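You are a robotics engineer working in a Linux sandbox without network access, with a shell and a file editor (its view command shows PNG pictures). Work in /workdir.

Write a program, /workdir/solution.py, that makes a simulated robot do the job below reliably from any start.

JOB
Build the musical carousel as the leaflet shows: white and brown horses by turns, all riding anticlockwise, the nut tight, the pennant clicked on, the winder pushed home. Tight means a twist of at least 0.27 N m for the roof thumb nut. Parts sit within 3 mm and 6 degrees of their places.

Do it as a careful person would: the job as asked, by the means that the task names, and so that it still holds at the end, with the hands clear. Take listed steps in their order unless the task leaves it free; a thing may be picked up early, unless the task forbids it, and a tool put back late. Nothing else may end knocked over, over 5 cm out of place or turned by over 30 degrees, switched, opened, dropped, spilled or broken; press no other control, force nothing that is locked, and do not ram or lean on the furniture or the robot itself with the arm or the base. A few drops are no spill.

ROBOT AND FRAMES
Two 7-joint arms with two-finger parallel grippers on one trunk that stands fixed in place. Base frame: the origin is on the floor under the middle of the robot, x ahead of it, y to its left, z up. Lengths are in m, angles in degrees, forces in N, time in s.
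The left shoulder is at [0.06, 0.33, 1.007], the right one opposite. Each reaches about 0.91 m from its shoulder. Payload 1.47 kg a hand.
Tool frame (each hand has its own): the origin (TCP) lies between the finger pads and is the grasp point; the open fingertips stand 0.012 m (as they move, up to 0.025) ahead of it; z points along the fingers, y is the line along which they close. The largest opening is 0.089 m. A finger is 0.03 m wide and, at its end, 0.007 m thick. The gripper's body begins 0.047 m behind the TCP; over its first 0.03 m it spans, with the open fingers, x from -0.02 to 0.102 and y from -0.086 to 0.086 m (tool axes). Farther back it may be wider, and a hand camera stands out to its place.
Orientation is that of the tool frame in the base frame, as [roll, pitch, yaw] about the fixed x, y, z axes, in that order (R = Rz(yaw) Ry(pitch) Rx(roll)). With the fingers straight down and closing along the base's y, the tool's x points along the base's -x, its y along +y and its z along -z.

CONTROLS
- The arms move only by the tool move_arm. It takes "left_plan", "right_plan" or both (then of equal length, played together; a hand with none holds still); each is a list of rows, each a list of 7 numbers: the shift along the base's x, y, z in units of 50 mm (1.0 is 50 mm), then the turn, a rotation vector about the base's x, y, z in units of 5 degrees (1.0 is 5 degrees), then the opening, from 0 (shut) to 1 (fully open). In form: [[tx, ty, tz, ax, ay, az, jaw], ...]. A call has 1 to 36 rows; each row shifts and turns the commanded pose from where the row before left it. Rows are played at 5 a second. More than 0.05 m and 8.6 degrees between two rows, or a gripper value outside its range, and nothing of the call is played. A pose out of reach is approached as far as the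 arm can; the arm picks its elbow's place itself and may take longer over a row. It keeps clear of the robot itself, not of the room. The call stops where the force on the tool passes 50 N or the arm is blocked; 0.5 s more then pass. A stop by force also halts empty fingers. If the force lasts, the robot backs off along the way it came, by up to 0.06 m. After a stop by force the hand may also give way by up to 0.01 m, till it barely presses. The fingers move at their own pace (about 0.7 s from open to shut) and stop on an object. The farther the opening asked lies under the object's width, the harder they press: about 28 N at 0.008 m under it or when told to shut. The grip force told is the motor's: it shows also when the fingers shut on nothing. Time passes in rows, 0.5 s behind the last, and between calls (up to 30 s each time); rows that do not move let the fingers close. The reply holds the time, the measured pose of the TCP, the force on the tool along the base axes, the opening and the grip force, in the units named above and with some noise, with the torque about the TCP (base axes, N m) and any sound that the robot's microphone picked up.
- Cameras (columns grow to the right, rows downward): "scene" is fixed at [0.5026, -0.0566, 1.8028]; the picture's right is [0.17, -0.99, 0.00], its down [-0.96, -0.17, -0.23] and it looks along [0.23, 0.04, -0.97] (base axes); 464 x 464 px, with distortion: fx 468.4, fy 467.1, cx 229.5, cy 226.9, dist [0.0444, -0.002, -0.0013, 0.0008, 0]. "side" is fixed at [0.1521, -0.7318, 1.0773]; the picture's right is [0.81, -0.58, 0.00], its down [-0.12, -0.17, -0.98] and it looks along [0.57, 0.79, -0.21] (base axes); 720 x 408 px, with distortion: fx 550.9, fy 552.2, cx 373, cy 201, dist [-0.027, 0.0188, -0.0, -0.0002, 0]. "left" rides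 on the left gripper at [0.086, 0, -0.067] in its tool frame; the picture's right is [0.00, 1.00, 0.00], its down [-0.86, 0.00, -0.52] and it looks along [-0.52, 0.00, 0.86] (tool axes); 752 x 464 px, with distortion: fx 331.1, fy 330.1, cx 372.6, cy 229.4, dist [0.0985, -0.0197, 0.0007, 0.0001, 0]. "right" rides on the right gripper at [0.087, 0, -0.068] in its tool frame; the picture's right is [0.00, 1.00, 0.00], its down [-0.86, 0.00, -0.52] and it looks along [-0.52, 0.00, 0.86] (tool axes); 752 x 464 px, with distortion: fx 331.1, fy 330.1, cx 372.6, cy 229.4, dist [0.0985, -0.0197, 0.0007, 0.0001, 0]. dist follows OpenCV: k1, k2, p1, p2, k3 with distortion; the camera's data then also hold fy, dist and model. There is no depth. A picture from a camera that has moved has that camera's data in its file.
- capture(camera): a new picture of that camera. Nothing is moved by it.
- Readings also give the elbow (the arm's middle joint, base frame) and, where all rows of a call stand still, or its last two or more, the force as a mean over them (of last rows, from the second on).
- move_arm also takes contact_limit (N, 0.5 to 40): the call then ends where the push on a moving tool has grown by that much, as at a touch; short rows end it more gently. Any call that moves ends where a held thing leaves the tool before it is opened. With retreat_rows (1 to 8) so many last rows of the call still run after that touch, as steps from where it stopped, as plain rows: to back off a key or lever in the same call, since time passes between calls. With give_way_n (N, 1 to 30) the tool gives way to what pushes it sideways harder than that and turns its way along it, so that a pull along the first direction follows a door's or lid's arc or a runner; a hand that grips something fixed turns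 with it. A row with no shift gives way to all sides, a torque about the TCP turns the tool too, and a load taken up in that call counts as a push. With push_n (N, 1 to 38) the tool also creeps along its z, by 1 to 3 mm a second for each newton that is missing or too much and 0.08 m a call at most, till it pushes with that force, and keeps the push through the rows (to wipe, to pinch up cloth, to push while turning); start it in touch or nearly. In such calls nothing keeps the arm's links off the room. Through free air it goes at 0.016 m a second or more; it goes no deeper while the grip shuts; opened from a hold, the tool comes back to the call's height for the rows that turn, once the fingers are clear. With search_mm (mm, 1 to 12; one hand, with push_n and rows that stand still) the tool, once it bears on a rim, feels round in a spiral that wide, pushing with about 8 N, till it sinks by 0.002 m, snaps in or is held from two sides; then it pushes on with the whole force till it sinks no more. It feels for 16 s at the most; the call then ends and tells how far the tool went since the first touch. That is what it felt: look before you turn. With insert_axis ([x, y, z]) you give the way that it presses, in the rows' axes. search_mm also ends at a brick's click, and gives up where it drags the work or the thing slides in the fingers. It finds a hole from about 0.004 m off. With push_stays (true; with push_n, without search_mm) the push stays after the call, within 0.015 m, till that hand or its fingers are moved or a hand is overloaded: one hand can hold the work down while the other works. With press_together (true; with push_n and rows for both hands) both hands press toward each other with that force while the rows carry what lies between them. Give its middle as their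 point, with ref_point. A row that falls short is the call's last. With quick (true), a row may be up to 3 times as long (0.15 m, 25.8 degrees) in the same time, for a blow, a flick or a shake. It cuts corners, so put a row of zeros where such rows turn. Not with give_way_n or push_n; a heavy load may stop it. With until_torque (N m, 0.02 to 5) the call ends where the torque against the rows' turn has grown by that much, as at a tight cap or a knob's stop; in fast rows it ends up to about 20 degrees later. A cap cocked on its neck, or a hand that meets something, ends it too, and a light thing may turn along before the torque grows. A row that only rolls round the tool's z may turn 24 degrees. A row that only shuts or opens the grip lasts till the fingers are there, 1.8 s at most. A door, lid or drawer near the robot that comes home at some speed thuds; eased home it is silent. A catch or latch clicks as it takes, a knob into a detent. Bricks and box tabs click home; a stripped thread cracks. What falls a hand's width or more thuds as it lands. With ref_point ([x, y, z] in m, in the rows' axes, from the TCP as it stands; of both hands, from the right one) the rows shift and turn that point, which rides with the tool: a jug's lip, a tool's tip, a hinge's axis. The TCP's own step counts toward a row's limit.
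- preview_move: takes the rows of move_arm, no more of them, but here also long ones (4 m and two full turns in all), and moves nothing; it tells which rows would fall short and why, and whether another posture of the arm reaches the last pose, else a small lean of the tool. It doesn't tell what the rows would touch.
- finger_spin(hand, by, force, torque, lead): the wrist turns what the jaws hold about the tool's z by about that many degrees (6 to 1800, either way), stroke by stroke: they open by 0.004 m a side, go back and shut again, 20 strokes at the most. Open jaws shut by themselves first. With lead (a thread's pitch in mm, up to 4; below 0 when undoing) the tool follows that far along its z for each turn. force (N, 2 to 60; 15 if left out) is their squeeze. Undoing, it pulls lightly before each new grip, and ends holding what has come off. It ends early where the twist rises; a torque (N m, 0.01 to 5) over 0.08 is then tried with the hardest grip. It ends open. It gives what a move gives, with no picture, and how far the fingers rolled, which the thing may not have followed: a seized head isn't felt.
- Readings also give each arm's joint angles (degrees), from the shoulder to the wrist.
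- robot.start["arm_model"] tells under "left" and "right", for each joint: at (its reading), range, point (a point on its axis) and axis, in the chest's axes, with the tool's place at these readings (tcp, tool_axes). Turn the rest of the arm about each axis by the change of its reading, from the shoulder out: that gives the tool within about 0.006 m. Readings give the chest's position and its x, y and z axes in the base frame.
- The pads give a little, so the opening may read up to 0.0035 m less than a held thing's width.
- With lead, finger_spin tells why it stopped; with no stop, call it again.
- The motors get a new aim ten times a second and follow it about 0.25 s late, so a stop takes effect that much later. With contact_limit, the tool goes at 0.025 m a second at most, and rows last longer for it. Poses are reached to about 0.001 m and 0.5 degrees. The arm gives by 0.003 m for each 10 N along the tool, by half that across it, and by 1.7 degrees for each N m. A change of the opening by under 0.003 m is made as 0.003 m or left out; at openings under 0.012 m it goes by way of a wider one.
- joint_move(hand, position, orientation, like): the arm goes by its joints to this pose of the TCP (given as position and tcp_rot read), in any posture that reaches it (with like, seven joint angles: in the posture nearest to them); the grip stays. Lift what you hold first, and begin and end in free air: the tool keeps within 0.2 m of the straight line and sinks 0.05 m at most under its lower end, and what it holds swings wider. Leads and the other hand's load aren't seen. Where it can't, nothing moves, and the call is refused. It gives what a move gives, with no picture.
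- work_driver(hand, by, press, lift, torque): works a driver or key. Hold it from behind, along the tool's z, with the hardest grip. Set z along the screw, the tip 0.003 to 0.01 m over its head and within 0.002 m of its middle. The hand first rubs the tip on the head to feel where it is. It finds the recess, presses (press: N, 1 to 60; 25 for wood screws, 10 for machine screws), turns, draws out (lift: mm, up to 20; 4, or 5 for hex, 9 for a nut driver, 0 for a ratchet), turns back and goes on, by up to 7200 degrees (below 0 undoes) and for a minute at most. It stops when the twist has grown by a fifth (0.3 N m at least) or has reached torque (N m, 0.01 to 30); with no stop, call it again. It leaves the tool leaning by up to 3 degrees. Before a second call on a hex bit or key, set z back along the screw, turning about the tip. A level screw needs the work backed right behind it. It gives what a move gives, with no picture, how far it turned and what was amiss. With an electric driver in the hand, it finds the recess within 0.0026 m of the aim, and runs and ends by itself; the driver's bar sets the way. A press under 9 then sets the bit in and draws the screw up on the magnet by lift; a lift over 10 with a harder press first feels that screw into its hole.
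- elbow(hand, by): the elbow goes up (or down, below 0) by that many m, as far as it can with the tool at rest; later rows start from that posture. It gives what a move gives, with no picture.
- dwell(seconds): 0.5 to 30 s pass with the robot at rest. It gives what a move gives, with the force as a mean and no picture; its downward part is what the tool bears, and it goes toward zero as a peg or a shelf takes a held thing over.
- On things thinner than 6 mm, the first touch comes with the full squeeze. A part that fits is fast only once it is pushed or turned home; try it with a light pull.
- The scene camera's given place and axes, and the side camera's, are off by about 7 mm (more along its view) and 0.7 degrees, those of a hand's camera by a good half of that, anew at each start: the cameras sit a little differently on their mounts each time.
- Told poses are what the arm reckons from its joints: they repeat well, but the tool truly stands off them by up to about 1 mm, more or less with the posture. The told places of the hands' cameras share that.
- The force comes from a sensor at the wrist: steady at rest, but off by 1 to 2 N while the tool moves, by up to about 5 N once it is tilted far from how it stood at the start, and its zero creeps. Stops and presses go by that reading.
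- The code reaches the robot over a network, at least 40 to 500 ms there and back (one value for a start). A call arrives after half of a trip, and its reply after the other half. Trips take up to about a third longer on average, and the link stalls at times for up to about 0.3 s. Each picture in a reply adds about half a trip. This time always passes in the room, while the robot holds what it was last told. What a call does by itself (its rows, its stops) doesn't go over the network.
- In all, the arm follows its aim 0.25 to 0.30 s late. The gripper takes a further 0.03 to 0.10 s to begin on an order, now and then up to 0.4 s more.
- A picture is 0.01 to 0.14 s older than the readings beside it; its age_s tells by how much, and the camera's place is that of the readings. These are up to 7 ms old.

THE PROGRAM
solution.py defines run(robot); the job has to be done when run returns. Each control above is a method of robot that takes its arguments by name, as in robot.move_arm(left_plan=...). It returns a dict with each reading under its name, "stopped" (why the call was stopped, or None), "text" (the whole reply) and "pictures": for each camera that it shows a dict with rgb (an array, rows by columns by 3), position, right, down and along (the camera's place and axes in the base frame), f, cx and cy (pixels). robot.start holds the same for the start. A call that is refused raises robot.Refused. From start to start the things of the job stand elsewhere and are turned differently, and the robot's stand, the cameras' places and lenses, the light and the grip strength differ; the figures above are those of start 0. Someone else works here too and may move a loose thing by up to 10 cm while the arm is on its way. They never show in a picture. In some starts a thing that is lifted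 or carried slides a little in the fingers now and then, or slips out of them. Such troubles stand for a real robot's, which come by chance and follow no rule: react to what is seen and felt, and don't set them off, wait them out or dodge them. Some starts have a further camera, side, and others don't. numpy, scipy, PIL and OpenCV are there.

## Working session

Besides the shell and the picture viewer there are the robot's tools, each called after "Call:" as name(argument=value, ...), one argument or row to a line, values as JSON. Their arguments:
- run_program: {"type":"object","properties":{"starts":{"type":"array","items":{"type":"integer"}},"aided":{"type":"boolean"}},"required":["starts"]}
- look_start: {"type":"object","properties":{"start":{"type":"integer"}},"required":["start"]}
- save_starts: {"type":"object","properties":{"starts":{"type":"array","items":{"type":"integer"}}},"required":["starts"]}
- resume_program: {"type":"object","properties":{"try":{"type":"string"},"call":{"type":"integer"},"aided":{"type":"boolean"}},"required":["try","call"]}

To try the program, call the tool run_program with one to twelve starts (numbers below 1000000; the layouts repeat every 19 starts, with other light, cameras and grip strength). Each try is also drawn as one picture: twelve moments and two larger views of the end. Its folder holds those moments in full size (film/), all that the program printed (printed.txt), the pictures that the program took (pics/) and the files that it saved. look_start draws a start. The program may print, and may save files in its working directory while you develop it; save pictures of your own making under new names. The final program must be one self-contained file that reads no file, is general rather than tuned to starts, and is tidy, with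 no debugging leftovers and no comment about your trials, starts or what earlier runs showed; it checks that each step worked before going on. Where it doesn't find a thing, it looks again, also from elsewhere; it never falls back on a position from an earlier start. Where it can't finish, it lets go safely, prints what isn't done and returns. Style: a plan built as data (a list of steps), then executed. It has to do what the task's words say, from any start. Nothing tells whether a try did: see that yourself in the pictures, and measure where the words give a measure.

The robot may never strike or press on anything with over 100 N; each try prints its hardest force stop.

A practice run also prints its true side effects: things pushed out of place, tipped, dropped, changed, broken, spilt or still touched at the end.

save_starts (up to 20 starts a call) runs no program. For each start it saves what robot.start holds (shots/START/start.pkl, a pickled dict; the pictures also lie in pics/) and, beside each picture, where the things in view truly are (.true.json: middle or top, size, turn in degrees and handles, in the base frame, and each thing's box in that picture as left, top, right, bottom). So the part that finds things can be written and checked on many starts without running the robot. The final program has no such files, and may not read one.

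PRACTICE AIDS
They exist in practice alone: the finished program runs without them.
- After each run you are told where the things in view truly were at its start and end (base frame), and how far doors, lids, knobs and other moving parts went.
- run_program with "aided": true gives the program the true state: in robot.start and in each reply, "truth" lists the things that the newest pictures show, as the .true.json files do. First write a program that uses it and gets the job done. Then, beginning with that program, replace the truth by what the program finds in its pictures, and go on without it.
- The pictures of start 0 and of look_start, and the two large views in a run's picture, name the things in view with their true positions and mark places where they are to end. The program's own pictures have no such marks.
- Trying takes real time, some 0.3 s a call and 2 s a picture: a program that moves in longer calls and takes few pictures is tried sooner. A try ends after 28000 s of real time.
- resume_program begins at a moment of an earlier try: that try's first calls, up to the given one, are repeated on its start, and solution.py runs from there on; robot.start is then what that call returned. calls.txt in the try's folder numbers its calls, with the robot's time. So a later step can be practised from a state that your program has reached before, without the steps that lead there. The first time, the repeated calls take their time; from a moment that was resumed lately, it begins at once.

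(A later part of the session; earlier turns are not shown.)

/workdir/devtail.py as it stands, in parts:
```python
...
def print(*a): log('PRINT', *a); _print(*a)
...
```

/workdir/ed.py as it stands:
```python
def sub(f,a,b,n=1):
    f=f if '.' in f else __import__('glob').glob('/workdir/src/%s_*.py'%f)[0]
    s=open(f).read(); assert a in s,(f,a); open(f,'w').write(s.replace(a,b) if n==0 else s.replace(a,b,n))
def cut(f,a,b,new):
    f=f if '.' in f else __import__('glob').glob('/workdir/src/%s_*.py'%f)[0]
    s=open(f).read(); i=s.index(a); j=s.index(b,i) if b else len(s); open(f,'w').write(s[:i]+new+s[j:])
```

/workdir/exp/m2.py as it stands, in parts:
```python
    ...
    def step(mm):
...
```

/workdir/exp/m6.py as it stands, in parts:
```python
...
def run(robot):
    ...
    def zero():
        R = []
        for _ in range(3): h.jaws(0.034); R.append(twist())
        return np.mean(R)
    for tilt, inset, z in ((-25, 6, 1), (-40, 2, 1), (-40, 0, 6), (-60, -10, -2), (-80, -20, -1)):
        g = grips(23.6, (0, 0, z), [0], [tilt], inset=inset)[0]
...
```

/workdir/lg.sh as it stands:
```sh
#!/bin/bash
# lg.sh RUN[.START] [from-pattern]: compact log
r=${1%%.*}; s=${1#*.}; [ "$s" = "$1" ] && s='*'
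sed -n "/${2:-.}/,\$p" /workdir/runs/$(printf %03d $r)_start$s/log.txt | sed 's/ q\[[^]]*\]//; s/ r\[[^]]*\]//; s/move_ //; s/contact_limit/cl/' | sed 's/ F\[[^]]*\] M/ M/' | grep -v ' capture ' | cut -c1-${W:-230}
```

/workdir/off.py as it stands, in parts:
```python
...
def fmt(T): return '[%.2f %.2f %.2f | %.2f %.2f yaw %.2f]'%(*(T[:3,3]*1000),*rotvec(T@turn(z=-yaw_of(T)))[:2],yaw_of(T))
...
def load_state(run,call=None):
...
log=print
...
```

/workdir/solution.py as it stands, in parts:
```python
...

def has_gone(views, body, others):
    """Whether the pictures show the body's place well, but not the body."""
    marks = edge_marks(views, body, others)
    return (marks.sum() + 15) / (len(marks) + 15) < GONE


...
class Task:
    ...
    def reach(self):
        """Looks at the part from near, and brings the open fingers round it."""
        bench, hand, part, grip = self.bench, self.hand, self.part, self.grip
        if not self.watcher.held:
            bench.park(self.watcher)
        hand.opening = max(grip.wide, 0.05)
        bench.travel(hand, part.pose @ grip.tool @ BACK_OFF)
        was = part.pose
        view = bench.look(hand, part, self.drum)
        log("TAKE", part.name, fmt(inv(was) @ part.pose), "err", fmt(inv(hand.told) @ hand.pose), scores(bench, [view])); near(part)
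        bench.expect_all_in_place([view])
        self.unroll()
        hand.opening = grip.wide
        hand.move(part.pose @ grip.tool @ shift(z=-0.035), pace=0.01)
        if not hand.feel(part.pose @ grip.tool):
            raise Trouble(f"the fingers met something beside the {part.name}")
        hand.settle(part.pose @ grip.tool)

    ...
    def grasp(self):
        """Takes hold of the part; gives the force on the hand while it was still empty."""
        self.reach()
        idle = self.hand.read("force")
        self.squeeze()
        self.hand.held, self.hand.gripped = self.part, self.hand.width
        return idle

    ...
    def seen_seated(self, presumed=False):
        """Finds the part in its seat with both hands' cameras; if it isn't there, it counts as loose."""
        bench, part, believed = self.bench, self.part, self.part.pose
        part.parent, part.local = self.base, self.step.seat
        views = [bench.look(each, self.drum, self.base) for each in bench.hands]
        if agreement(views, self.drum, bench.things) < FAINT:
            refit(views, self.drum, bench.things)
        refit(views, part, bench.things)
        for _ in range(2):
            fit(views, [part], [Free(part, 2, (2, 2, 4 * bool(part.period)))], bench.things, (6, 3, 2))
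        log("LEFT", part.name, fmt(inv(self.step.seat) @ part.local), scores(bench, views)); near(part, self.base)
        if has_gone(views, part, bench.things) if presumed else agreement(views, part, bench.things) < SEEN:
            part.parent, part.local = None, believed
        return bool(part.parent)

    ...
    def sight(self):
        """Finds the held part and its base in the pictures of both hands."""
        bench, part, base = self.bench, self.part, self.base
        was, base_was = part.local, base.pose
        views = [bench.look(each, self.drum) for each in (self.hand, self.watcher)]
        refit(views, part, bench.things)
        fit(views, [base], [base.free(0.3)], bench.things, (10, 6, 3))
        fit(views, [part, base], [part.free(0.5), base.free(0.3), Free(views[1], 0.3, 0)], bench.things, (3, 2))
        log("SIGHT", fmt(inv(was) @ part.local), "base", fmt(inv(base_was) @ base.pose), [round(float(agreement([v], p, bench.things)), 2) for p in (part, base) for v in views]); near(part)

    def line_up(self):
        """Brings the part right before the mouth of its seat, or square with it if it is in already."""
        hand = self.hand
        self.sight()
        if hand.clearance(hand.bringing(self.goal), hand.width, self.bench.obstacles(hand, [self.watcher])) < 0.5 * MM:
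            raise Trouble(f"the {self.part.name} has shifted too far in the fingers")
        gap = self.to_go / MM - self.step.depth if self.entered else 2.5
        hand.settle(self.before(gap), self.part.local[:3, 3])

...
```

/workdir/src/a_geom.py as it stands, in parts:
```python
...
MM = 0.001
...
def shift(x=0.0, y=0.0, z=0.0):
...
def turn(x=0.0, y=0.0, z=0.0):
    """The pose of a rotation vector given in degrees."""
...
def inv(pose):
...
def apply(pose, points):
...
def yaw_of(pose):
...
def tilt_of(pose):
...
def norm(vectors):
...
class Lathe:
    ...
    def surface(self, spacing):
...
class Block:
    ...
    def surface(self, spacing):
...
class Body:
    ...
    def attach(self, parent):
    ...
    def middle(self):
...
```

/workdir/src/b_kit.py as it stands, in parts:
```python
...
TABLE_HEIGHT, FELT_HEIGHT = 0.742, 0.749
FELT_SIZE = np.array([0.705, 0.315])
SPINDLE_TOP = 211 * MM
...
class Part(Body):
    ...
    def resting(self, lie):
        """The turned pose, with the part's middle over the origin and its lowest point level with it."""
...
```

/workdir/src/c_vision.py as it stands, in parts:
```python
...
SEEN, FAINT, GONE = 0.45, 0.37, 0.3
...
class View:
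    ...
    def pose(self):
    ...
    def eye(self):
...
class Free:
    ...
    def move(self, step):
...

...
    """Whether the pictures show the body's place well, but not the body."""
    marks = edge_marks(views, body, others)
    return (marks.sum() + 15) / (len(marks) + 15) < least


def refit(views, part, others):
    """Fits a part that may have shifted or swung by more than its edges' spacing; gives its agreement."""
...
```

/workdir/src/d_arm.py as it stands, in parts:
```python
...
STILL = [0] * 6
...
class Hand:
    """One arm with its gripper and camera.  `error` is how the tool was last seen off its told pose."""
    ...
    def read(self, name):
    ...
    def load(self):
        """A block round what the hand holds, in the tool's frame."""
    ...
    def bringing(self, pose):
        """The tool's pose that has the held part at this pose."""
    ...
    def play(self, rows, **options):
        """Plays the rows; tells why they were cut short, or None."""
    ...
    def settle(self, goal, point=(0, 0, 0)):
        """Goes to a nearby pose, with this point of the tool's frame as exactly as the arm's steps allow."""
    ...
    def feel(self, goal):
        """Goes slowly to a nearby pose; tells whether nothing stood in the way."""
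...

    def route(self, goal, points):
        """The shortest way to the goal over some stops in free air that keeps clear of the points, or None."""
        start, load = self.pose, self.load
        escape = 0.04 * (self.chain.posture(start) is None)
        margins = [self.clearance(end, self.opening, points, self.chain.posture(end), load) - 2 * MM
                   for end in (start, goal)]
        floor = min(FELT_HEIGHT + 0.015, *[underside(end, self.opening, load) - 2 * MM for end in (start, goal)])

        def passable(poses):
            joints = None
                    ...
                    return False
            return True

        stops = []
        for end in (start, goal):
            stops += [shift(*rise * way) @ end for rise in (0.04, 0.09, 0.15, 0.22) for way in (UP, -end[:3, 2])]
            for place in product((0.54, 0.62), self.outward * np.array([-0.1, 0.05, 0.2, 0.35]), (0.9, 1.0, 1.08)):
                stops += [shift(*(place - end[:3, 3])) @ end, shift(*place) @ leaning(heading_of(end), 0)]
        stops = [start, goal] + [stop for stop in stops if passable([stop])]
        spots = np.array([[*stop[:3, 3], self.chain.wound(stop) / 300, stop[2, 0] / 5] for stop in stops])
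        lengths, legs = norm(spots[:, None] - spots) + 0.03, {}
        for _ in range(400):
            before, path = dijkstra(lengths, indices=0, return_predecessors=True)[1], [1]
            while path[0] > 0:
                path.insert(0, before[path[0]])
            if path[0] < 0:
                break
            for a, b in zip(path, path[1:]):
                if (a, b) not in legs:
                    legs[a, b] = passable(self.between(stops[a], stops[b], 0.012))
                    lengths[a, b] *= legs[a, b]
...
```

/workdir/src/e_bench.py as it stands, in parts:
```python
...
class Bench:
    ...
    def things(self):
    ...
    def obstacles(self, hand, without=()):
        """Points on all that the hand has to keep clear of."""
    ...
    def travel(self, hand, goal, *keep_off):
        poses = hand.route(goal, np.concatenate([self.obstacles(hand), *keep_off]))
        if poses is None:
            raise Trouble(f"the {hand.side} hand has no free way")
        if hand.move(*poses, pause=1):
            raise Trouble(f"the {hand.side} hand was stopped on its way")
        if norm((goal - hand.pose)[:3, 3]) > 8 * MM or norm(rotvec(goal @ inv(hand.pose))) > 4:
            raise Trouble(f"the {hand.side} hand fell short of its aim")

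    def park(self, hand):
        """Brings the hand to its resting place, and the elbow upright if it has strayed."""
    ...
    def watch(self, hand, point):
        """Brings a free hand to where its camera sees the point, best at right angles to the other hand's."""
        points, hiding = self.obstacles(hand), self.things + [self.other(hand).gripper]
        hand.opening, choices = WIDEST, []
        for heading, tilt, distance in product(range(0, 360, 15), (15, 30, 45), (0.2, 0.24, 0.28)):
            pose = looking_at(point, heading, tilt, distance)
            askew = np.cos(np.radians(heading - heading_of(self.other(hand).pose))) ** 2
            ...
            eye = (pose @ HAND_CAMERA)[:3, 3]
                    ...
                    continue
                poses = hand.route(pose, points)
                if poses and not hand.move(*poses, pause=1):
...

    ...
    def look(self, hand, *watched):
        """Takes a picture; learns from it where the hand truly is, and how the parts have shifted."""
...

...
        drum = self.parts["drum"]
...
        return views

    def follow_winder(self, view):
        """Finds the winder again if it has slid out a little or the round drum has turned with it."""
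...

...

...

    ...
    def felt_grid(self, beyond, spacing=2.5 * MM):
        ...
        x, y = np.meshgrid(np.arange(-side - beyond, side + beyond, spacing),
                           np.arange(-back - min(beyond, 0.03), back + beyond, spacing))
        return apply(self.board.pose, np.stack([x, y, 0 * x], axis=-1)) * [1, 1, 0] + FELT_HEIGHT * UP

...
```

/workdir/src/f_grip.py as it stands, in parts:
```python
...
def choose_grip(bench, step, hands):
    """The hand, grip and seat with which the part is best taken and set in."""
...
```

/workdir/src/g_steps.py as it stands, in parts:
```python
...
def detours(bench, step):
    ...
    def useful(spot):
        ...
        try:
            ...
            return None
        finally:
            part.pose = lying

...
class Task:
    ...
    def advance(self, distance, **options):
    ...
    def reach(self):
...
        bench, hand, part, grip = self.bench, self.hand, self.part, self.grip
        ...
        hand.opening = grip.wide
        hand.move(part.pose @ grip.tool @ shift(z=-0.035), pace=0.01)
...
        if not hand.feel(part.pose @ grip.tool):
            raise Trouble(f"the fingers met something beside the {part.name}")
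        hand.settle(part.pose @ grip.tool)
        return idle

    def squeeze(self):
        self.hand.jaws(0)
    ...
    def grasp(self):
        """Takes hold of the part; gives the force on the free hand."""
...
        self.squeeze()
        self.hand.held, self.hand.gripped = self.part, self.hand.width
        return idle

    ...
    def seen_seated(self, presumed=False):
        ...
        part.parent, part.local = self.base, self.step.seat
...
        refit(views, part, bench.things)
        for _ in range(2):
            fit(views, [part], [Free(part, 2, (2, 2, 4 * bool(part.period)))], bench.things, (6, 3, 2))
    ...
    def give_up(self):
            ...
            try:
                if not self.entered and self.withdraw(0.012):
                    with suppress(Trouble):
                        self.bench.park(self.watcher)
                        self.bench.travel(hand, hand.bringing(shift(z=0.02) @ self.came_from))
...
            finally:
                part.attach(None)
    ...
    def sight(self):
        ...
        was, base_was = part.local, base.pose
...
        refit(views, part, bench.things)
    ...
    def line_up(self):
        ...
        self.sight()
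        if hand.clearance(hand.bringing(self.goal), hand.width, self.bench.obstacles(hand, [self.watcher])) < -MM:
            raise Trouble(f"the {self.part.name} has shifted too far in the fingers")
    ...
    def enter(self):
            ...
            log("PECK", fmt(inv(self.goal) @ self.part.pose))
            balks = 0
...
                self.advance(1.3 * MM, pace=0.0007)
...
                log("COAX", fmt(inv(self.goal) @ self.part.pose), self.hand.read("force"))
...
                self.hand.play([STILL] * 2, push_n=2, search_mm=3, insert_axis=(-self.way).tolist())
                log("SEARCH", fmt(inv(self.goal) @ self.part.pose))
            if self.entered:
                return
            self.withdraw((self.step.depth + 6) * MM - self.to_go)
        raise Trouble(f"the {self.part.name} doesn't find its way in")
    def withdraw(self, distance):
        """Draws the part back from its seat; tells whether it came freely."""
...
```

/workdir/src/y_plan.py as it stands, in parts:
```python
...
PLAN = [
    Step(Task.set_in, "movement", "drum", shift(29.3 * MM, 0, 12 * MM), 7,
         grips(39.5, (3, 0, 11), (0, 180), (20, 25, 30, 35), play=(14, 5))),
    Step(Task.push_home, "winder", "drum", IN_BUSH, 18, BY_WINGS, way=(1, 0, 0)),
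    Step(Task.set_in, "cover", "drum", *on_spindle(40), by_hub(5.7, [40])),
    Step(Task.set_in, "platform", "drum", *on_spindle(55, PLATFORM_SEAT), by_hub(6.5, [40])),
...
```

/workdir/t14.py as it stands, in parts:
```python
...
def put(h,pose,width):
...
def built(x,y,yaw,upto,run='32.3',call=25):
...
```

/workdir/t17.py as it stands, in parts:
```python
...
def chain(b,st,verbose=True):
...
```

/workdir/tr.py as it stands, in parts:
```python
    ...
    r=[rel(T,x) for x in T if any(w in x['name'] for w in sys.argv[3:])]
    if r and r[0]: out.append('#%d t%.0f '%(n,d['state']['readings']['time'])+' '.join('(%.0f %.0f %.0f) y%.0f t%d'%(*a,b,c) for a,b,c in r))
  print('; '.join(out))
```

```bash
cd /workdir; cat > e1.py <<'EOF'
from ed import *
# enter: coax as long as it advances; search only on the rim
cut('g','            for _ in range(3):\n                if not self.entered:\n                    self.advance(1.3','            if self.entered:\n                return\n            self.withdraw', '''            balks = 0
            while balks < 3 and self.to_go > (self.step.depth - 4) * MM:
                before = self.to_go
                self.advance(1.3 * MM, pace=0.0007)
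                balks += before - self.to_go < 0.5 * MM
                log("COAX", fmt(inv(self.goal) @ self.part.pose), self.hand.read("force"))
            if tries % 4 == 0 and self.to_go > (self.step.depth - 2.5) * MM:
                self.hand.play([STILL] * 2, push_n=2, search_mm=3, insert_axis=(-self.way).tolist())
                log("SEARCH", fmt(inv(self.goal) @ self.part.pose))
''')
sub('g','[self.watcher])) < 0.5 * MM:','[self.watcher])) < -MM:')
# both hands look; drum refit
sub('e','''    def follow_winder(self, view):''','''    def look_with(self, hands, *watched):
        """Pictures from these hands, in which the drum is found again if it has been pushed aside."""
        drum = self.parts["drum"]
        views = [self.look(hand, drum, *watched) for hand in hands]
        if has_gone(views, drum, self.things, FAINT) and refit(views, drum, self.things) > SEEN:
            return [self.look(hand, drum, *watched) for hand in hands]
        return views

    def follow_winder(self, view):''')
sub('c','def has_gone(views, body, others):','def has_gone(views, body, others, least=GONE):')
sub('c','(len(marks) + 15) < GONE','(len(marks) + 15) < least')
cut('g','        views = [bench.look(each, self.drum, self.base) for each in bench.hands]','        refit(views, part, bench.things)\n        for _ in range(2):','        views = bench.look_with(bench.hands, self.base)\n')
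sub('g','views = [bench.look(each, self.drum) for each in (self.hand, self.watcher)]','views = bench.look_with((self.hand, self.watcher))')
# idle force read in free air
sub('g','''        """Looks at the part from near, and brings the open fingers round it."""''','''        """Looks at the part from near, and brings the open fingers round it; gives the force on the free hand."""''')
sub('g','''        hand.move(part.pose @ grip.tool @ shift(z=-0.035), pace=0.01)
''','''        hand.move(part.pose @ grip.tool @ shift(z=-0.035), pace=0.01)
        idle = hand.read("force")
''')
sub('g','''        hand.settle(part.pose @ grip.tool)

''','''        hand.settle(part.pose @ grip.tool)
        return idle

''')
sub('g','''        self.reach()
        idle = self.hand.read("force")
''','''        idle = self.reach()
''')
sub('g','gives the force on the hand while it was still empty','gives the force on the free hand')
# give_up
cut('g','                if not self.entered and self.withdraw(0.012):','            finally:\n                part.attach(None)','''                if not self.entered and self.withdraw(0.012):
                    with suppress(Trouble):
                        self.bench.park(self.watcher)
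                        self.bench.travel(hand, hand.bringing(shift(z=0.02) @ self.came_from))
                    if hand.held:
                        hand.feel(shift(z=(self.came_from - part.pose)[2, 3]) @ hand.pose)
''')
EOF
python e1.py; git diff --stat 2>/dev/null | tail -1; cat t16.py; cat t15.py | head -30; cat t11.py; sed -n '/^class Body/,/^def cast/p' src/a_geom.py
```

```text
from t15 import *
import off
for run in sys.argv[1:]:
    run,*only=run.split(':')
    b,vs,T=dropped(run)
    if run=='33.5':
        b=load_view(run,61).bench; vs=[load_view(run,n,b) for n in view_numbers(run)[-10:]]; b.parts['movement'].parent=None; b.parts['movement'].pose=None
    for n,p in b.parts.items():
        if p.pose is None and (not only or only[0] in n):
            t=time.time(); ok=b.locate(p,vs,b.lying)
            if not ok: print('   ',run,n,'NONE'); continue
            c=apply(p.pose,(p.surface.min(0)+p.surface.max(0))/2); x=min([x for x in T if x['name'].endswith(n.split()[-1])],key=lambda x:norm(c-x['centre']))
            print('   ',run,n,'%.0fs'%(time.time()-t),p.fallen,'off',((c-x['centre'])*1000).round(1),'tilt %.0f/%d'%(tilt_of(p.pose),x['tilt']),'yaw %.0f/%d'%(np.degrees(np.arctan2(p.pose[1,0],p.pose[0,0])),x['yaw']),'low %.1f'%(apply(p.pose,p.surface)[:,2].min()*1000-749),flush=True)
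    if not only: pickle.dump({n:(p.pose,p.fallen) for n,p in b.parts.items()},open('v/dr%s.pkl'%run,'wb'))
from off import *
def dropped(run):
    b=load_state(run); ns=view_numbers(run)[-11:-1]; vs=[load_view(run,n,b) for n in ns]
    T={}
    for v in vs:
        for t in v.truth: T[t['name'],tuple(np.round(t['centre'],2)) if 'horse' in t['name'] else 0]=t
    return b,vs,list(T.values())
if __name__=='__main__':
  ims=[]
  for s in range(24,34):
    b,vs,T=dropped('34.%d'%s)
    print(s,[n[:9] for n,p in b.parts.items() if p.pose is None],*sorted({'%s t%d;'%(t['name'].split()[-1],t['tilt']) for t in T if t['tilt']>6 and 'leaflet' not in t['name']}))
    if s in (26,30,33): ims.append(draw(vs[5],[],0.8,(150,60,650,440)))
    if s in (24,31,32): ims.append(draw(vs[0],[],0.8,(150,0,650,380)))
  montage('a',ims,3)
"""feasibility of all steps (with routes) for drum offsets"""
from t14 import *
def trial(x,y,yaw,steps=None):
    out=[]
    for i,st in enumerate(PLAN):
        if steps and not any(s in st.part for s in steps) or st.action is Task.tighten: continue
        b=built(x,y,yaw,i); p=b.parts[st.part]; t=time.time()
        try:
            h,g,seat=choose_grip(b,st,b.hands); take=p.pose@g.tool; leave=b.parts[st.base].pose@seat@g.tool
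            c=h.clearance(leave,g.loose,b.obstacles(h,without=[p,b.other(h)]))/MM
            put(h,h.rest,0.05); r1=h.route(take@BACK_OFF,b.obstacles(h)); r2=[0]
            if not p.parent:
                put(h,shift(z=0.025)@take,g.width); h.held=p; p.parent=h; p.local=inv(g.tool)
                r2=h.route(h.bringing(b.parts[st.base].pose@st.before(seat)),b.obstacles(h))
            out.append('%s %s h%.0f t%.0f s%.2f c%.0f r%s/%s %.0fs'%(st.part[:9],h.side[0],heading_of(g.tool),(180-tilt_of(g.tool))*np.sign(-g.tool[2,0]),strain(h.chain.posture(b.parts[st.base].pose@st.before(seat)@g.tool)),c,r1 and len(r1),r2 and len(r2),time.time()-t))
        except Trouble as e: out.append(st.part+' NONE')
    print(x,y,yaw,'; '.join(out),flush=True)
if __name__=='__main__':
  for x,y,yaw in ((0.705,-0.01,-92),(0.715,0.025,-88)): trial(x,y,yaw,sys.argv[1:] or None)
class Body:
    """Solids that move together.  A body that is attached to a parent moves with it."""

    def __init__(self, name, solids, pose=None, spacing=6 * MM):
        self.name, self.solids, self.spacing = name, solids, spacing
        self.parent, self.local = None, pose

    @property
    def pose(self):
        """Its pose in the base frame, or None while it is not found."""
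        if not self.parent:
            return self.local
        carrier = self.parent.pose
        return None if carrier is None else carrier @ self.local

    @pose.setter
    def pose(self, pose):
        self.local = inv(self.parent.pose) @ pose if self.parent else pose

    def attach(self, parent):
        pose, self.parent = self.pose, parent
        self.pose = pose

    def rides_on(self, thing):
        return self is thing or isinstance(self.parent, Body) and self.parent.rides_on(thing)

    def free(self, off):
        """Its freedom in a fit: none, unless it is a part."""
        return Free(self, 0, 0)

    @property
    def middle(self):
        return apply(self.pose, self.surface.mean(axis=0))

    @property
    def lowest(self):
        return apply(self.pose, self.surface)[:, 2].min()

    @cached_property
    def surface(self):
        return np.unique(np.concatenate([s.surface(self.spacing) for s in self.solids]).round(4), axis=0)


def cast(bodies, eye, rays):
```

```bash
cd /workdir; cat > t24.py <<'EOF'
"""loaded routes: way points (x y z above the take) and exposure"""
from t14 import *
def trial(run,steps=None):
    D=load_state(run,25).parts['drum'].pose
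    for i,st in enumerate(PLAN):
        if steps and not any(s in st.part for s in steps): continue
        b=built(*D[:2,3],yaw_of(D),i,run,25); p=b.parts[st.part]; t=time.time()
        if p.parent: continue
        h,g,seat=choose_grip(b,st,b.hands); take=p.pose@g.tool
        put(h,shift(z=0.025)@take,g.width); h.held=p; p.parent=h; p.local=inv(g.tool); t=time.time()
        r=h.route(h.bringing(b.parts[st.base].pose@st.before(seat)),b.obstacles(h),*([b.board.pose[0,3]] if NEW else []))
        if r is None: print(st.part,'NONE'); continue
        P=np.array([apply(q@p.local,p.surface.mean(0)) for q in [h.pose]+r]); Q=np.array([q[:3,3] for q in [h.pose]+r])
        keys=[0]+[k for k in range(1,len(Q)) if norm(Q[k]-Q[k-1])<1e-6 and np.allclose(r[k-1],r[k-2])]
        print('%-19s'%st.part,len(r),'rows, near edge %d'%(P[:,0]<0.62).sum(),*['(%.0f %.0f %.0f)'%(*P[k,:2]/MM,(Q[k,2]-take[2,3])/MM) for k in keys],'%.1fs'%(time.time()-t),flush=True)
NEW='middle' in Hand.route.__code__.co_varnames
for run in sys.argv[1].split(','): print(run); trial(run,sys.argv[2:])
EOF
python t24.py 38.74,37.63
```

```text
38.74
movement            24 rows, near edge 12 (579 173 25) (619 -51 212) (697 -88 161) (699 -25 65) (699 -25 25) 6.1s
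winder              26 rows, near edge 16 (655 168 25) (540 -40 297) (699 -95 9) 2.8s
cover               18 rows, near edge 0 (779 283 25) (674 56 286) (701 5 217) 0.7s
platform            18 rows, near edge 3 (619 290 25) (624 52 295) (701 5 217) 0.8s
first brown horse   16 rows, near edge 0 (633 -177 25) (627 -167 63) (701 -40 77) 0.3s
second brown horse  26 rows, near edge 18 (566 -220 25) (528 -70 150) (702 50 78) 1.2s
first white horse   29 rows, near edge 20 (564 -310 25) (596 -36 232) (702 50 168) (702 50 78) 3.3s
second white horse  13 rows, near edge 5 (569 -130 25) (701 -40 77) 0.2s
column              16 rows, near edge 0 (628 -278 25) (701 -21 248) (701 5 217) 0.5s
roof                17 rows, near edge 0 (754 -272 25) (700 -53 287) (701 5 218) 0.5s
nut                 15 rows, near edge 9 (574 98 25) (574 98 115) (623 51 219) (701 5 219) 0.7s
pennant             15 rows, near edge 11 (570 -33 25) (570 -33 245) (701 3 230) 0.6s
37.63
movement            20 rows, near edge 10 (583 165 25) (619 -51 112) (709 -68 107) (709 -30 65) (709 -30 25) 5.6s
winder              26 rows, near edge 14 (660 163 25) (540 -40 298) (710 -100 9) 2.9s
cover               18 rows, near edge 0 (780 280 25) (681 50 286) (710 -0 217) 0.7s
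platform            19 rows, near edge 1 (620 283 25) (624 52 296) (710 -0 217) 0.7s
first brown horse   16 rows, near edge 0 (646 -184 25) (641 -174 63) (711 -45 77) 0.3s
second brown horse  26 rows, near edge 18 (581 -229 25) (528 -70 150) (709 45 77) 1.2s
first white horse   29 rows, near edge 20 (581 -319 25) (595 -36 152) (709 45 167) (709 45 77) 3.2s
second white horse  13 rows, near edge 4 (581 -138 25) (711 -45 77) 0.2s
column              16 rows, near edge 0 (645 -285 25) (710 -26 247) (710 -0 217) 0.5s
roof                17 rows, near edge 0 (770 -275 25) (681 -50 286) (710 -0 218) 0.5s
nut                 14 rows, near edge 8 (580 90 25) (580 90 115) (623 51 220) (710 -0 219) 0.7s
pennant             15 rows, near edge 11 (580 -42 25) (580 -42 245) (710 -1 230) 0.7s
```

```bash
cd /workdir; cat > e2.py <<'EOF'
from ed import *
sub('d','''    def route(self, goal, points):
        """The shortest way to the goal over some stops in free air that keeps clear of the points, or None."""''','''    def route(self, goal, points, middle):
        """The best way to the goal over some stops in free air that keeps clear of the points, or None.

        A load is kept from the table's front edge, toward the board's `middle` line, and not raised without need.
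        """''')
sub('d','''        stops = [start, goal] + [stop for stop in stops if passable([stop])]
''','''            for x, y, z in product((-0.11, -0.05, 0), (-0.2, -0.12, 0, 0.12), (0, 0.06, 0.13, 0.24) if load else ()):
                stops.append(shift(middle + x - end[0, 3], y - end[1, 3], (start - end)[2, 3] + z) @ end)
        stops += [shift(ahead) @ start for ahead in (0.04, 0.08) if load]
        stops = [start, goal] + [stop for stop in stops if passable([stop])]
''')
sub('d','''        for _ in range(400):
''','''        if load:
            x, _, z = np.transpose([apply(stop, load.centre) for stop in stops])
            risks = 1 + (np.maximum(0, middle - x) / 0.08) ** 3 * (1 + np.abs(z - z[0]) / 0.1)
            lengths *= np.add.outer(risks, risks)
        for _ in range(1200 if load else 400):
''')
sub('e','hand.route(goal, np.concatenate([self.obstacles(hand), *keep_off]))','hand.route(goal, np.concatenate([self.obstacles(hand), *keep_off]), self.board.pose[0, 3])')
sub('e','hand.route(pose, points)','hand.route(pose, points, self.board.pose[0, 3])')
EOF
python e2.py; sed -i 's/b.obstacles(h))/b.obstacles(h),b.board.pose[0,3])/g' t11.py t14.py t17.py; python t24.py 38.74,37.63
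```

```text
38.74
movement            28 rows, near edge 7 (579 173 25) (650 -1 265) (700 -121 265) (699 -25 25) 2.4s
winder              27 rows, near edge 0 (655 168 25) (657 77 225) (702 -101 265) (699 -95 9) 2.1s
cover               18 rows, near edge 0 (779 283 25) (704 116 265) (701 5 217) 0.8s
platform            19 rows, near edge 1 (619 290 25) (705 122 265) (701 5 217) 0.9s
first brown horse   18 rows, near edge 0 (633 -177 25) (701 -120 85) (701 -40 77) 0.7s
second brown horse  25 rows, near edge 3 (566 -220 25) (620 -195 50) (652 5 85) (702 50 78) 1.0s
first white horse   35 rows, near edge 6 (564 -310 25) (652 -115 155) (702 5 265) (702 125 265) (702 50 78) 1.8s
second white horse  21 rows, near edge 2 (569 -130 25) (649 -130 25) (701 -120 85) (701 -40 77) 0.6s
column              18 rows, near edge 0 (628 -278 25) (702 -195 85) (701 -21 248) (701 5 217) 0.8s
roof                17 rows, near edge 0 (754 -272 25) (702 -114 265) (701 5 218) 0.8s
nut                 20 rows, near edge 5 (574 98 25) (623 201 119) (704 121 265) (701 5 219) 1.2s
pennant             19 rows, near edge 3 (570 -33 25) (654 -114 85) (704 -114 155) (694 -22 260) (701 3 230) 0.9s
37.63
movement            28 rows, near edge 6 (583 165 25) (659 -1 265) (709 -121 265) (709 -30 25) 2.3s
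winder              27 rows, near edge 0 (660 163 25) (663 71 225) (710 -101 265) (710 -100 9) 2.3s
cover               17 rows, near edge 0 (780 280 25) (712 116 265) (710 -0 217) 0.8s
platform            19 rows, near edge 1 (620 283 25) (714 122 265) (710 -0 217) 0.9s
first brown horse   18 rows, near edge 0 (646 -184 25) (710 -120 85) (711 -45 77) 0.7s
second brown horse  25 rows, near edge 3 (581 -229 25) (660 -115 85) (660 5 85) (709 45 77) 1.3s
first white horse   35 rows, near edge 4 (581 -319 25) (661 -195 155) (711 5 265) (711 125 265) (709 45 77) 1.7s
second white horse  21 rows, near edge 2 (581 -138 25) (661 -138 25) (710 -120 85) (711 -45 77) 0.6s
column              16 rows, near edge 0 (645 -285 25) (710 -26 247) (710 -0 217) 0.9s
roof                17 rows, near edge 0 (770 -275 25) (713 -115 265) (710 -0 218) 0.7s
nut                 21 rows, near edge 6 (580 90 25) (603 121 85) (663 121 155) (713 121 265) (710 -0 219) 1.2s
pennant             19 rows, near edge 3 (580 -42 25) (662 -114 85) (712 -114 265) (710 -1 230) 1.7s
```

```bash
cd /workdir; cat > e3.py <<'EOF'
from ed import *
sub('d','''            risks = 1 + (np.maximum(0, middle - x) / 0.08) ** 3 * (1 + np.abs(z - z[0]) / 0.1)
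''','''            risks = 0.1 + ((z - FELT_HEIGHT) / np.maximum(x - edge, 0.02)) ** 3
''')
sub('d','def route(self, goal, points, middle):','def route(self, goal, points, edge):')
sub('d',"A load is kept from the table's front edge, toward the board's `middle` line, and not raised without need.","A load is kept the farther from the table's front `edge` the higher it has to go.")
sub('d','product((-0.11, -0.05, 0), (-0.2, -0.12, 0, 0.12),','product((0.08, 0.14, 0.19), (-0.2, -0.12, 0, 0.12),')
sub('d','shift(middle + x - end','shift(edge + x - end')
sub('e','self.board.pose[0, 3])','self.edge)',0)
sub('e','''    @property
    def lost(self):''','''    @property
    def edge(self):
        """How far ahead the table begins."""
        return self.board.pose[0, 3] - FELT_SIZE[1] / 2 - MARGIN

    @property
    def lost(self):''')
sub('e','min(beyond, 0.03)','min(beyond, MARGIN)')
sub('b','FELT_SIZE = np.array([0.705, 0.315])','FELT_SIZE, MARGIN = np.array([0.705, 0.315]), 0.03')
EOF
python e3.py; sed -i 's/b.board.pose\[0,3\]/b.edge/g; s/.middle. in/"edge" in/' t11.py t14.py t17.py t24.py; python t24.py 38.74,37.63
```

```text
38.74
movement            21 rows, near edge 11 (579 173 25) (592 119 85) (592 -1 85) (698 -63 107) (699 -25 65) (699 -25 25) 3.1s
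winder              20 rows, near edge 9 (655 168 25) (594 139 85) (594 19 85) (699 -95 49) (699 -95 9) 3.4s
cover               21 rows, near edge 0 (779 283 25) (779 283 115) (779 283 245) (701 5 217) 1.1s
platform            28 rows, near edge 1 (619 290 25) (708 122 85) (708 122 155) (708 122 265) (701 5 217) 1.0s
first brown horse   24 rows, near edge 0 (633 -177 25) (713 -177 25) (707 -119 25) (707 -119 85) (701 -40 77) 0.9s
second brown horse  25 rows, near edge 3 (566 -220 25) (620 -195 50) (654 5 85) (702 50 78) 1.5s
first white horse   38 rows, near edge 13 (564 -310 25) (655 -115 155) (605 76 52) (702 50 78) 4.0s
second white horse  29 rows, near edge 4 (569 -130 25) (609 -130 25) (649 -130 25) (704 -120 25) (707 -119 25) (707 -119 85) (701 -40 77) 0.9s
column              19 rows, near edge 0 (628 -278 25) (704 -115 85) (701 -21 248) (701 5 217) 1.2s
roof                18 rows, near edge 0 (754 -272 25) (754 -272 115) (701 -21 248) (701 5 218) 1.5s
nut                 20 rows, near edge 5 (574 98 25) (623 201 119) (706 121 265) (701 5 219) 1.6s
pennant             19 rows, near edge 3 (570 -33 25) (656 -114 85) (706 -114 155) (694 -22 260) (701 3 230) 2.0s
37.63
movement            22 rows, near edge 9 (583 165 25) (601 -1 85) (711 -121 85) (709 -30 65) (709 -30 25) 2.0s
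winder              19 rows, near edge 7 (660 163 25) (603 139 85) (603 19 85) (710 -100 49) (710 -100 9) 3.6s
cover               21 rows, near edge 0 (780 280 25) (780 280 115) (780 280 245) (710 -0 217) 1.1s
platform            28 rows, near edge 1 (620 283 25) (717 122 85) (717 122 155) (717 122 265) (710 -0 217) 1.0s
first brown horse   24 rows, near edge 0 (646 -184 25) (726 -184 25) (716 -119 25) (716 -119 85) (711 -45 77) 0.8s
second brown horse  24 rows, near edge 2 (581 -229 25) (620 -195 50) (663 5 85) (709 45 77) 1.5s
first white horse   32 rows, near edge 6 (581 -319 25) (713 125 265) (709 45 77) 4.0s
second white horse  28 rows, near edge 2 (581 -138 25) (621 -138 25) (712 -120 25) (716 -119 25) (716 -119 85) (711 -45 77) 0.8s
column              20 rows, near edge 0 (645 -285 25) (713 -195 85) (713 -115 155) (710 -26 247) (710 -0 217) 1.2s
roof                21 rows, near edge 0 (770 -275 25) (770 -275 115) (770 -275 245) (710 -0 218) 0.9s
nut                 19 rows, near edge 6 (580 90 25) (605 121 85) (715 121 265) (710 -0 219) 1.7s
pennant             23 rows, near edge 3 (580 -42 25) (715 -194 85) (715 -114 155) (703 -27 259) (710 -1 230) 1.9s
```

```bash
cd /workdir; python - <<'EOF'
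from ed import *
sub('d','risks = 0.1 + ((z - FELT_HEIGHT) / np.maximum(x - edge, 0.02)) ** 3','risks = 0.3 + ((z - FELT_HEIGHT) / np.maximum(x - edge, 0.02)) ** 2')
EOF
(python t24.py 38.74 > v/o1.txt &  python t24.py 37.63 > v/o2.txt; wait); cat v/o1.txt v/o2.txt; for s in 38.67 37.61; do W=150 ./lg.sh $s "horse slipped" | grep -E "FOUND|STEP.*horse|DOWN" | head -8; done
```

```text
38.74
movement            21 rows, near edge 11 (579 173 25) (592 119 85) (592 -1 85) (698 -63 107) (699 -25 65) (699 -25 25) 3.7s
winder              20 rows, near edge 9 (655 168 25) (594 139 85) (594 19 85) (699 -95 49) (699 -95 9) 3.1s
cover               20 rows, near edge 0 (779 283 25) (779 283 245) (701 5 217) 1.1s
platform            24 rows, near edge 1 (619 290 25) (708 122 155) (708 122 265) (701 5 217) 1.1s
first brown horse   20 rows, near edge 0 (633 -177 25) (707 -119 25) (707 -119 85) (701 -40 77) 0.8s
second brown horse  25 rows, near edge 3 (566 -220 25) (620 -195 50) (654 5 85) (702 50 78) 1.8s
first white horse   32 rows, near edge 8 (564 -310 25) (705 125 265) (702 50 78) 3.1s
second white horse  24 rows, near edge 2 (569 -130 25) (649 -130 25) (707 -119 25) (707 -119 85) (701 -40 77) 0.9s
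column              19 rows, near edge 0 (628 -278 25) (704 -115 85) (701 -21 248) (701 5 217) 1.0s
roof                17 rows, near edge 0 (754 -272 25) (704 -114 265) (701 5 218) 1.2s
nut                 20 rows, near edge 5 (574 98 25) (623 201 119) (706 121 265) (701 5 219) 1.5s
pennant             19 rows, near edge 3 (570 -33 25) (656 -114 85) (706 -114 155) (694 -22 260) (701 3 230) 2.1s
37.63
movement            21 rows, near edge 10 (583 165 25) (619 -51 112) (661 -121 85) (709 -30 65) (709 -30 25) 2.1s
winder              20 rows, near edge 5 (660 163 25) (620 119 118) (602 19 85) (710 -100 49) (710 -100 9) 3.6s
cover               20 rows, near edge 0 (780 280 25) (780 280 245) (710 -0 217) 1.1s
platform            24 rows, near edge 1 (620 283 25) (717 122 155) (717 122 265) (710 -0 217) 1.1s
first brown horse   20 rows, near edge 0 (646 -184 25) (716 -119 25) (716 -119 85) (711 -45 77) 0.8s
second brown horse  25 rows, near edge 3 (581 -229 25) (663 -115 85) (663 5 85) (709 45 77) 1.5s
first white horse   32 rows, near edge 6 (581 -319 25) (713 125 265) (709 45 77) 3.0s
second white horse  24 rows, near edge 2 (581 -138 25) (661 -138 25) (716 -119 25) (716 -119 85) (711 -45 77) 0.8s
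column              18 rows, near edge 0 (645 -285 25) (713 -195 85) (710 -26 247) (710 -0 217) 1.1s
roof                20 rows, near edge 0 (770 -275 25) (770 -275 245) (710 -0 218) 1.1s
nut                 19 rows, near edge 6 (580 90 25) (605 121 85) (715 121 265) (710 -0 219) 1.5s
pennant             22 rows, near edge 3 (580 -42 25) (715 -194 85) (703 -27 259) (710 -1 230) 2.0s
FOUND second white horse [583.71 -299.40 748.69 | -4.62 -4.28 yaw -94.70]
STEP mount the second white horse right heading -150 tilt 20 [-2.10 -1.21 101.54 | -80.00 138.56 yaw -150.00]
FOUND second brown horse [568.51 -216.92 754.38 | 14.35 88.51 yaw -99.95]
STEP set down the second brown horse left heading -90 tilt 130 [-0.00 -24.12 80.43 | -50.00 0.00 yaw -90.00]
DOWN second brown horse [750.47 348.12 754.36 | 77.71 44.80 yaw -150.80] dru 84/77 pla 83/112 roo 89/210 col 79/123 fwhor 79/128 fbhor 83/38 sbhor 53/
STEP set down the second brown horse left heading -90 tilt 100 [-0.00 -22.65 90.15 | -80.00 0.00 yaw -90.00]
DOWN second brown horse [571.86 -239.01 749.09 | 1.47 0.72 yaw -90.89] dru 78/418 cov 89/107 pla 87/285 roo 78/489 col 73/383 fwhor 69/553 swhor 40/42
STEP mount the second brown horse right heading -30 tilt 20 [2.10 -1.21 101.54 | -80.00 -138.56 yaw -30.00]
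STEP mount the first white horse right heading -30 tilt 40 [3.92 -2.26 98.73 | -70.00 -121.24 yaw -30.00]
STEP mount the second white horse right heading -150 tilt 20 [-2.10 -1.21 101.54 | -80.00 138.56 yaw -150.00]
```

```bash
cd /workdir; cat > t25.py <<'EOF'
"""planner-only recovery of parts lying at random: t25.py PART FROM TO"""
from t17 import *
name=sys.argv[1]
for seed in range(int(sys.argv[2]),int(sys.argv[3])):
    rng=np.random.default_rng(seed); ks=[k for k,st in enumerate(PLAN) if name in st.part and st.part not in [s.part for s in PLAN[:k]]]; i=ks[rng.integers(len(ks))]
    D=load_state('38.74',25).parts['drum'].pose; b=built(*D[:2,3],yaw_of(D),i,'38.74',25); p=b.parts[PLAN[i].part]; home=p.pose[:3,3]
    tree=KDTree(np.concatenate([apply(t.pose,t.surface)[:,:2] for t in b.things[1:] if t is not p]))
    while True:
        lie={'horse':turn(x=90*rng.choice([-1,1])),'column':turn(x=90),'pennant':turn(x=90*rng.choice([-1,1])),'nut':turn(x=rng.choice([0,90,135])),'winder':turn(x=rng.choice([0])),
             'movement':turn(x=rng.choice([0,90,-90]))}.get(name,np.eye(4))
        at=home+rng.uniform(0,1)**2*(D[:3,3]-home)+rng.normal(0,0.045,3); 
        p.pose=shift(at[0],at[1],b.board.pose[2,3])@turn(z=rng.uniform(0,360))@p.resting(lie); p.fallen=True
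        if at[0]>0.56 and tree.query(apply(p.pose,p.surface)[:,:2])[0].min()>1*MM: break
    t=time.time(); print(seed,p.name[:8],'(%.0f %.0f dir%.0f t%.0f)'%(*p.middle[:2]/MM,np.degrees(np.arctan2(p.pose[1,2],p.pose[0,2])),tilt_of(p.pose)),*chain(b,PLAN[i]),'%.0fs'%(time.time()-t),sep='|',flush=True)
EOF
(timeout 500 python t25.py horse 0 7 > v/o1.txt & timeout 500 python t25.py horse 7 14 > v/o2.txt; wait); cat v/o1.txt v/o2.txt | cut -c1-260
```

```text
0|second w|(658 -144 dir-7 t90)|d0 r w12 c0.8 t0>90 lean0 at(568 -126) r16/24|OK l|6s
1|second b|(667 -124 dir-161 t90)|d0 l w12 c1.8 t10>80 lean0 at(565 -216) r31/52|OK r|14s
2|second w|(650 -74 dir110 t90)|no0(2730,48)|d1 l w5 c2.9 t10>10 lean90 at(796 281) r27/29|d0 l w12 c1.5 t60>30 lean0 at(565 -216) r30/44|OK r|19s
3|second w|(593 -92 dir148 t90)|d0 r w5 c3.5 t40>50 lean0 at(632 -173) r33/45|OK l|11s
4|first wh|(639 -97 dir80 t90)|no0(2730,36)|d1 l w5 c2.4 t20>20 lean90 at(580 280) r34/22|d0 l w12 c0.8 t0>90 lean0 at(562 -307) r9/38|OK r|13s
5|first wh|(568 -253 dir8 t90)|no0(2730,36)|d1 l w5 c3.4 t20>20 lean90 at(783 324) r27/31|no0(2730,36)|d1 l w5 c3.2 t10>10 lean90 at(723 326) r14/4|d0 l w12 c1.4 t10>100 lean0 at(562 -307) r15/31|OK r|16s
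6|second b|(629 -126 dir134 t90)|no0(2730,24)|d1 l w5 c2.4 t20>20 lean90 at(815 298) r26/24|d0 l w12 c1.9 t50>40 lean0 at(565 -216) r21/40|OK r|14s
7|second w|(584 -72 dir-36 t90)|d0 r w12 c1.8 t10>80 lean0 at(568 -126) r29/18|OK r|8s
8|first wh|(568 -250 dir23 t90)|no0(2730,36)|no1(2730,60)|FAIL|15s
9|second b|(624 -100 dir135 t90)|d0 r w12 c2.0 t40>50 lean0 at(565 -216) r20/47|OK l|6s
10|second w|(600 -80 dir-148 t90)|d0 l w5 c3.5 t40>50 lean0 at(562 -307) r36/45|OK r|6s
11|first br|(637 -118 dir-40 t90)|no0(2730,12)|d1 l w12 c1.4 t20>20 lean90 at(729 350) r26/24|no0(2730,12)|d1 l w12 c1.4 t10>10 lean90 at(599 354) r15/6|no0(2730,12)|d1 l w12 c0.8 t0>0 lean90 at(539 356) r13/4|no0(2730,12)|d1 l w12 c0.8 t0>0 lean90 at(599 354)
12|first wh|(640 -351 dir131 t90)|no0(2730,36)|d1 r w5 c3.8 t20>20 lean90 at(556 288) r28/45|d0 l w12 c0.8 t0>90 lean0 at(562 -307) r10/32|OK r|35s
13|second w|(636 -100 dir-89 t90)|d0 r w12 c0.8 t0>90 lean0 at(562 -307) r15/18|OK r|6s
```

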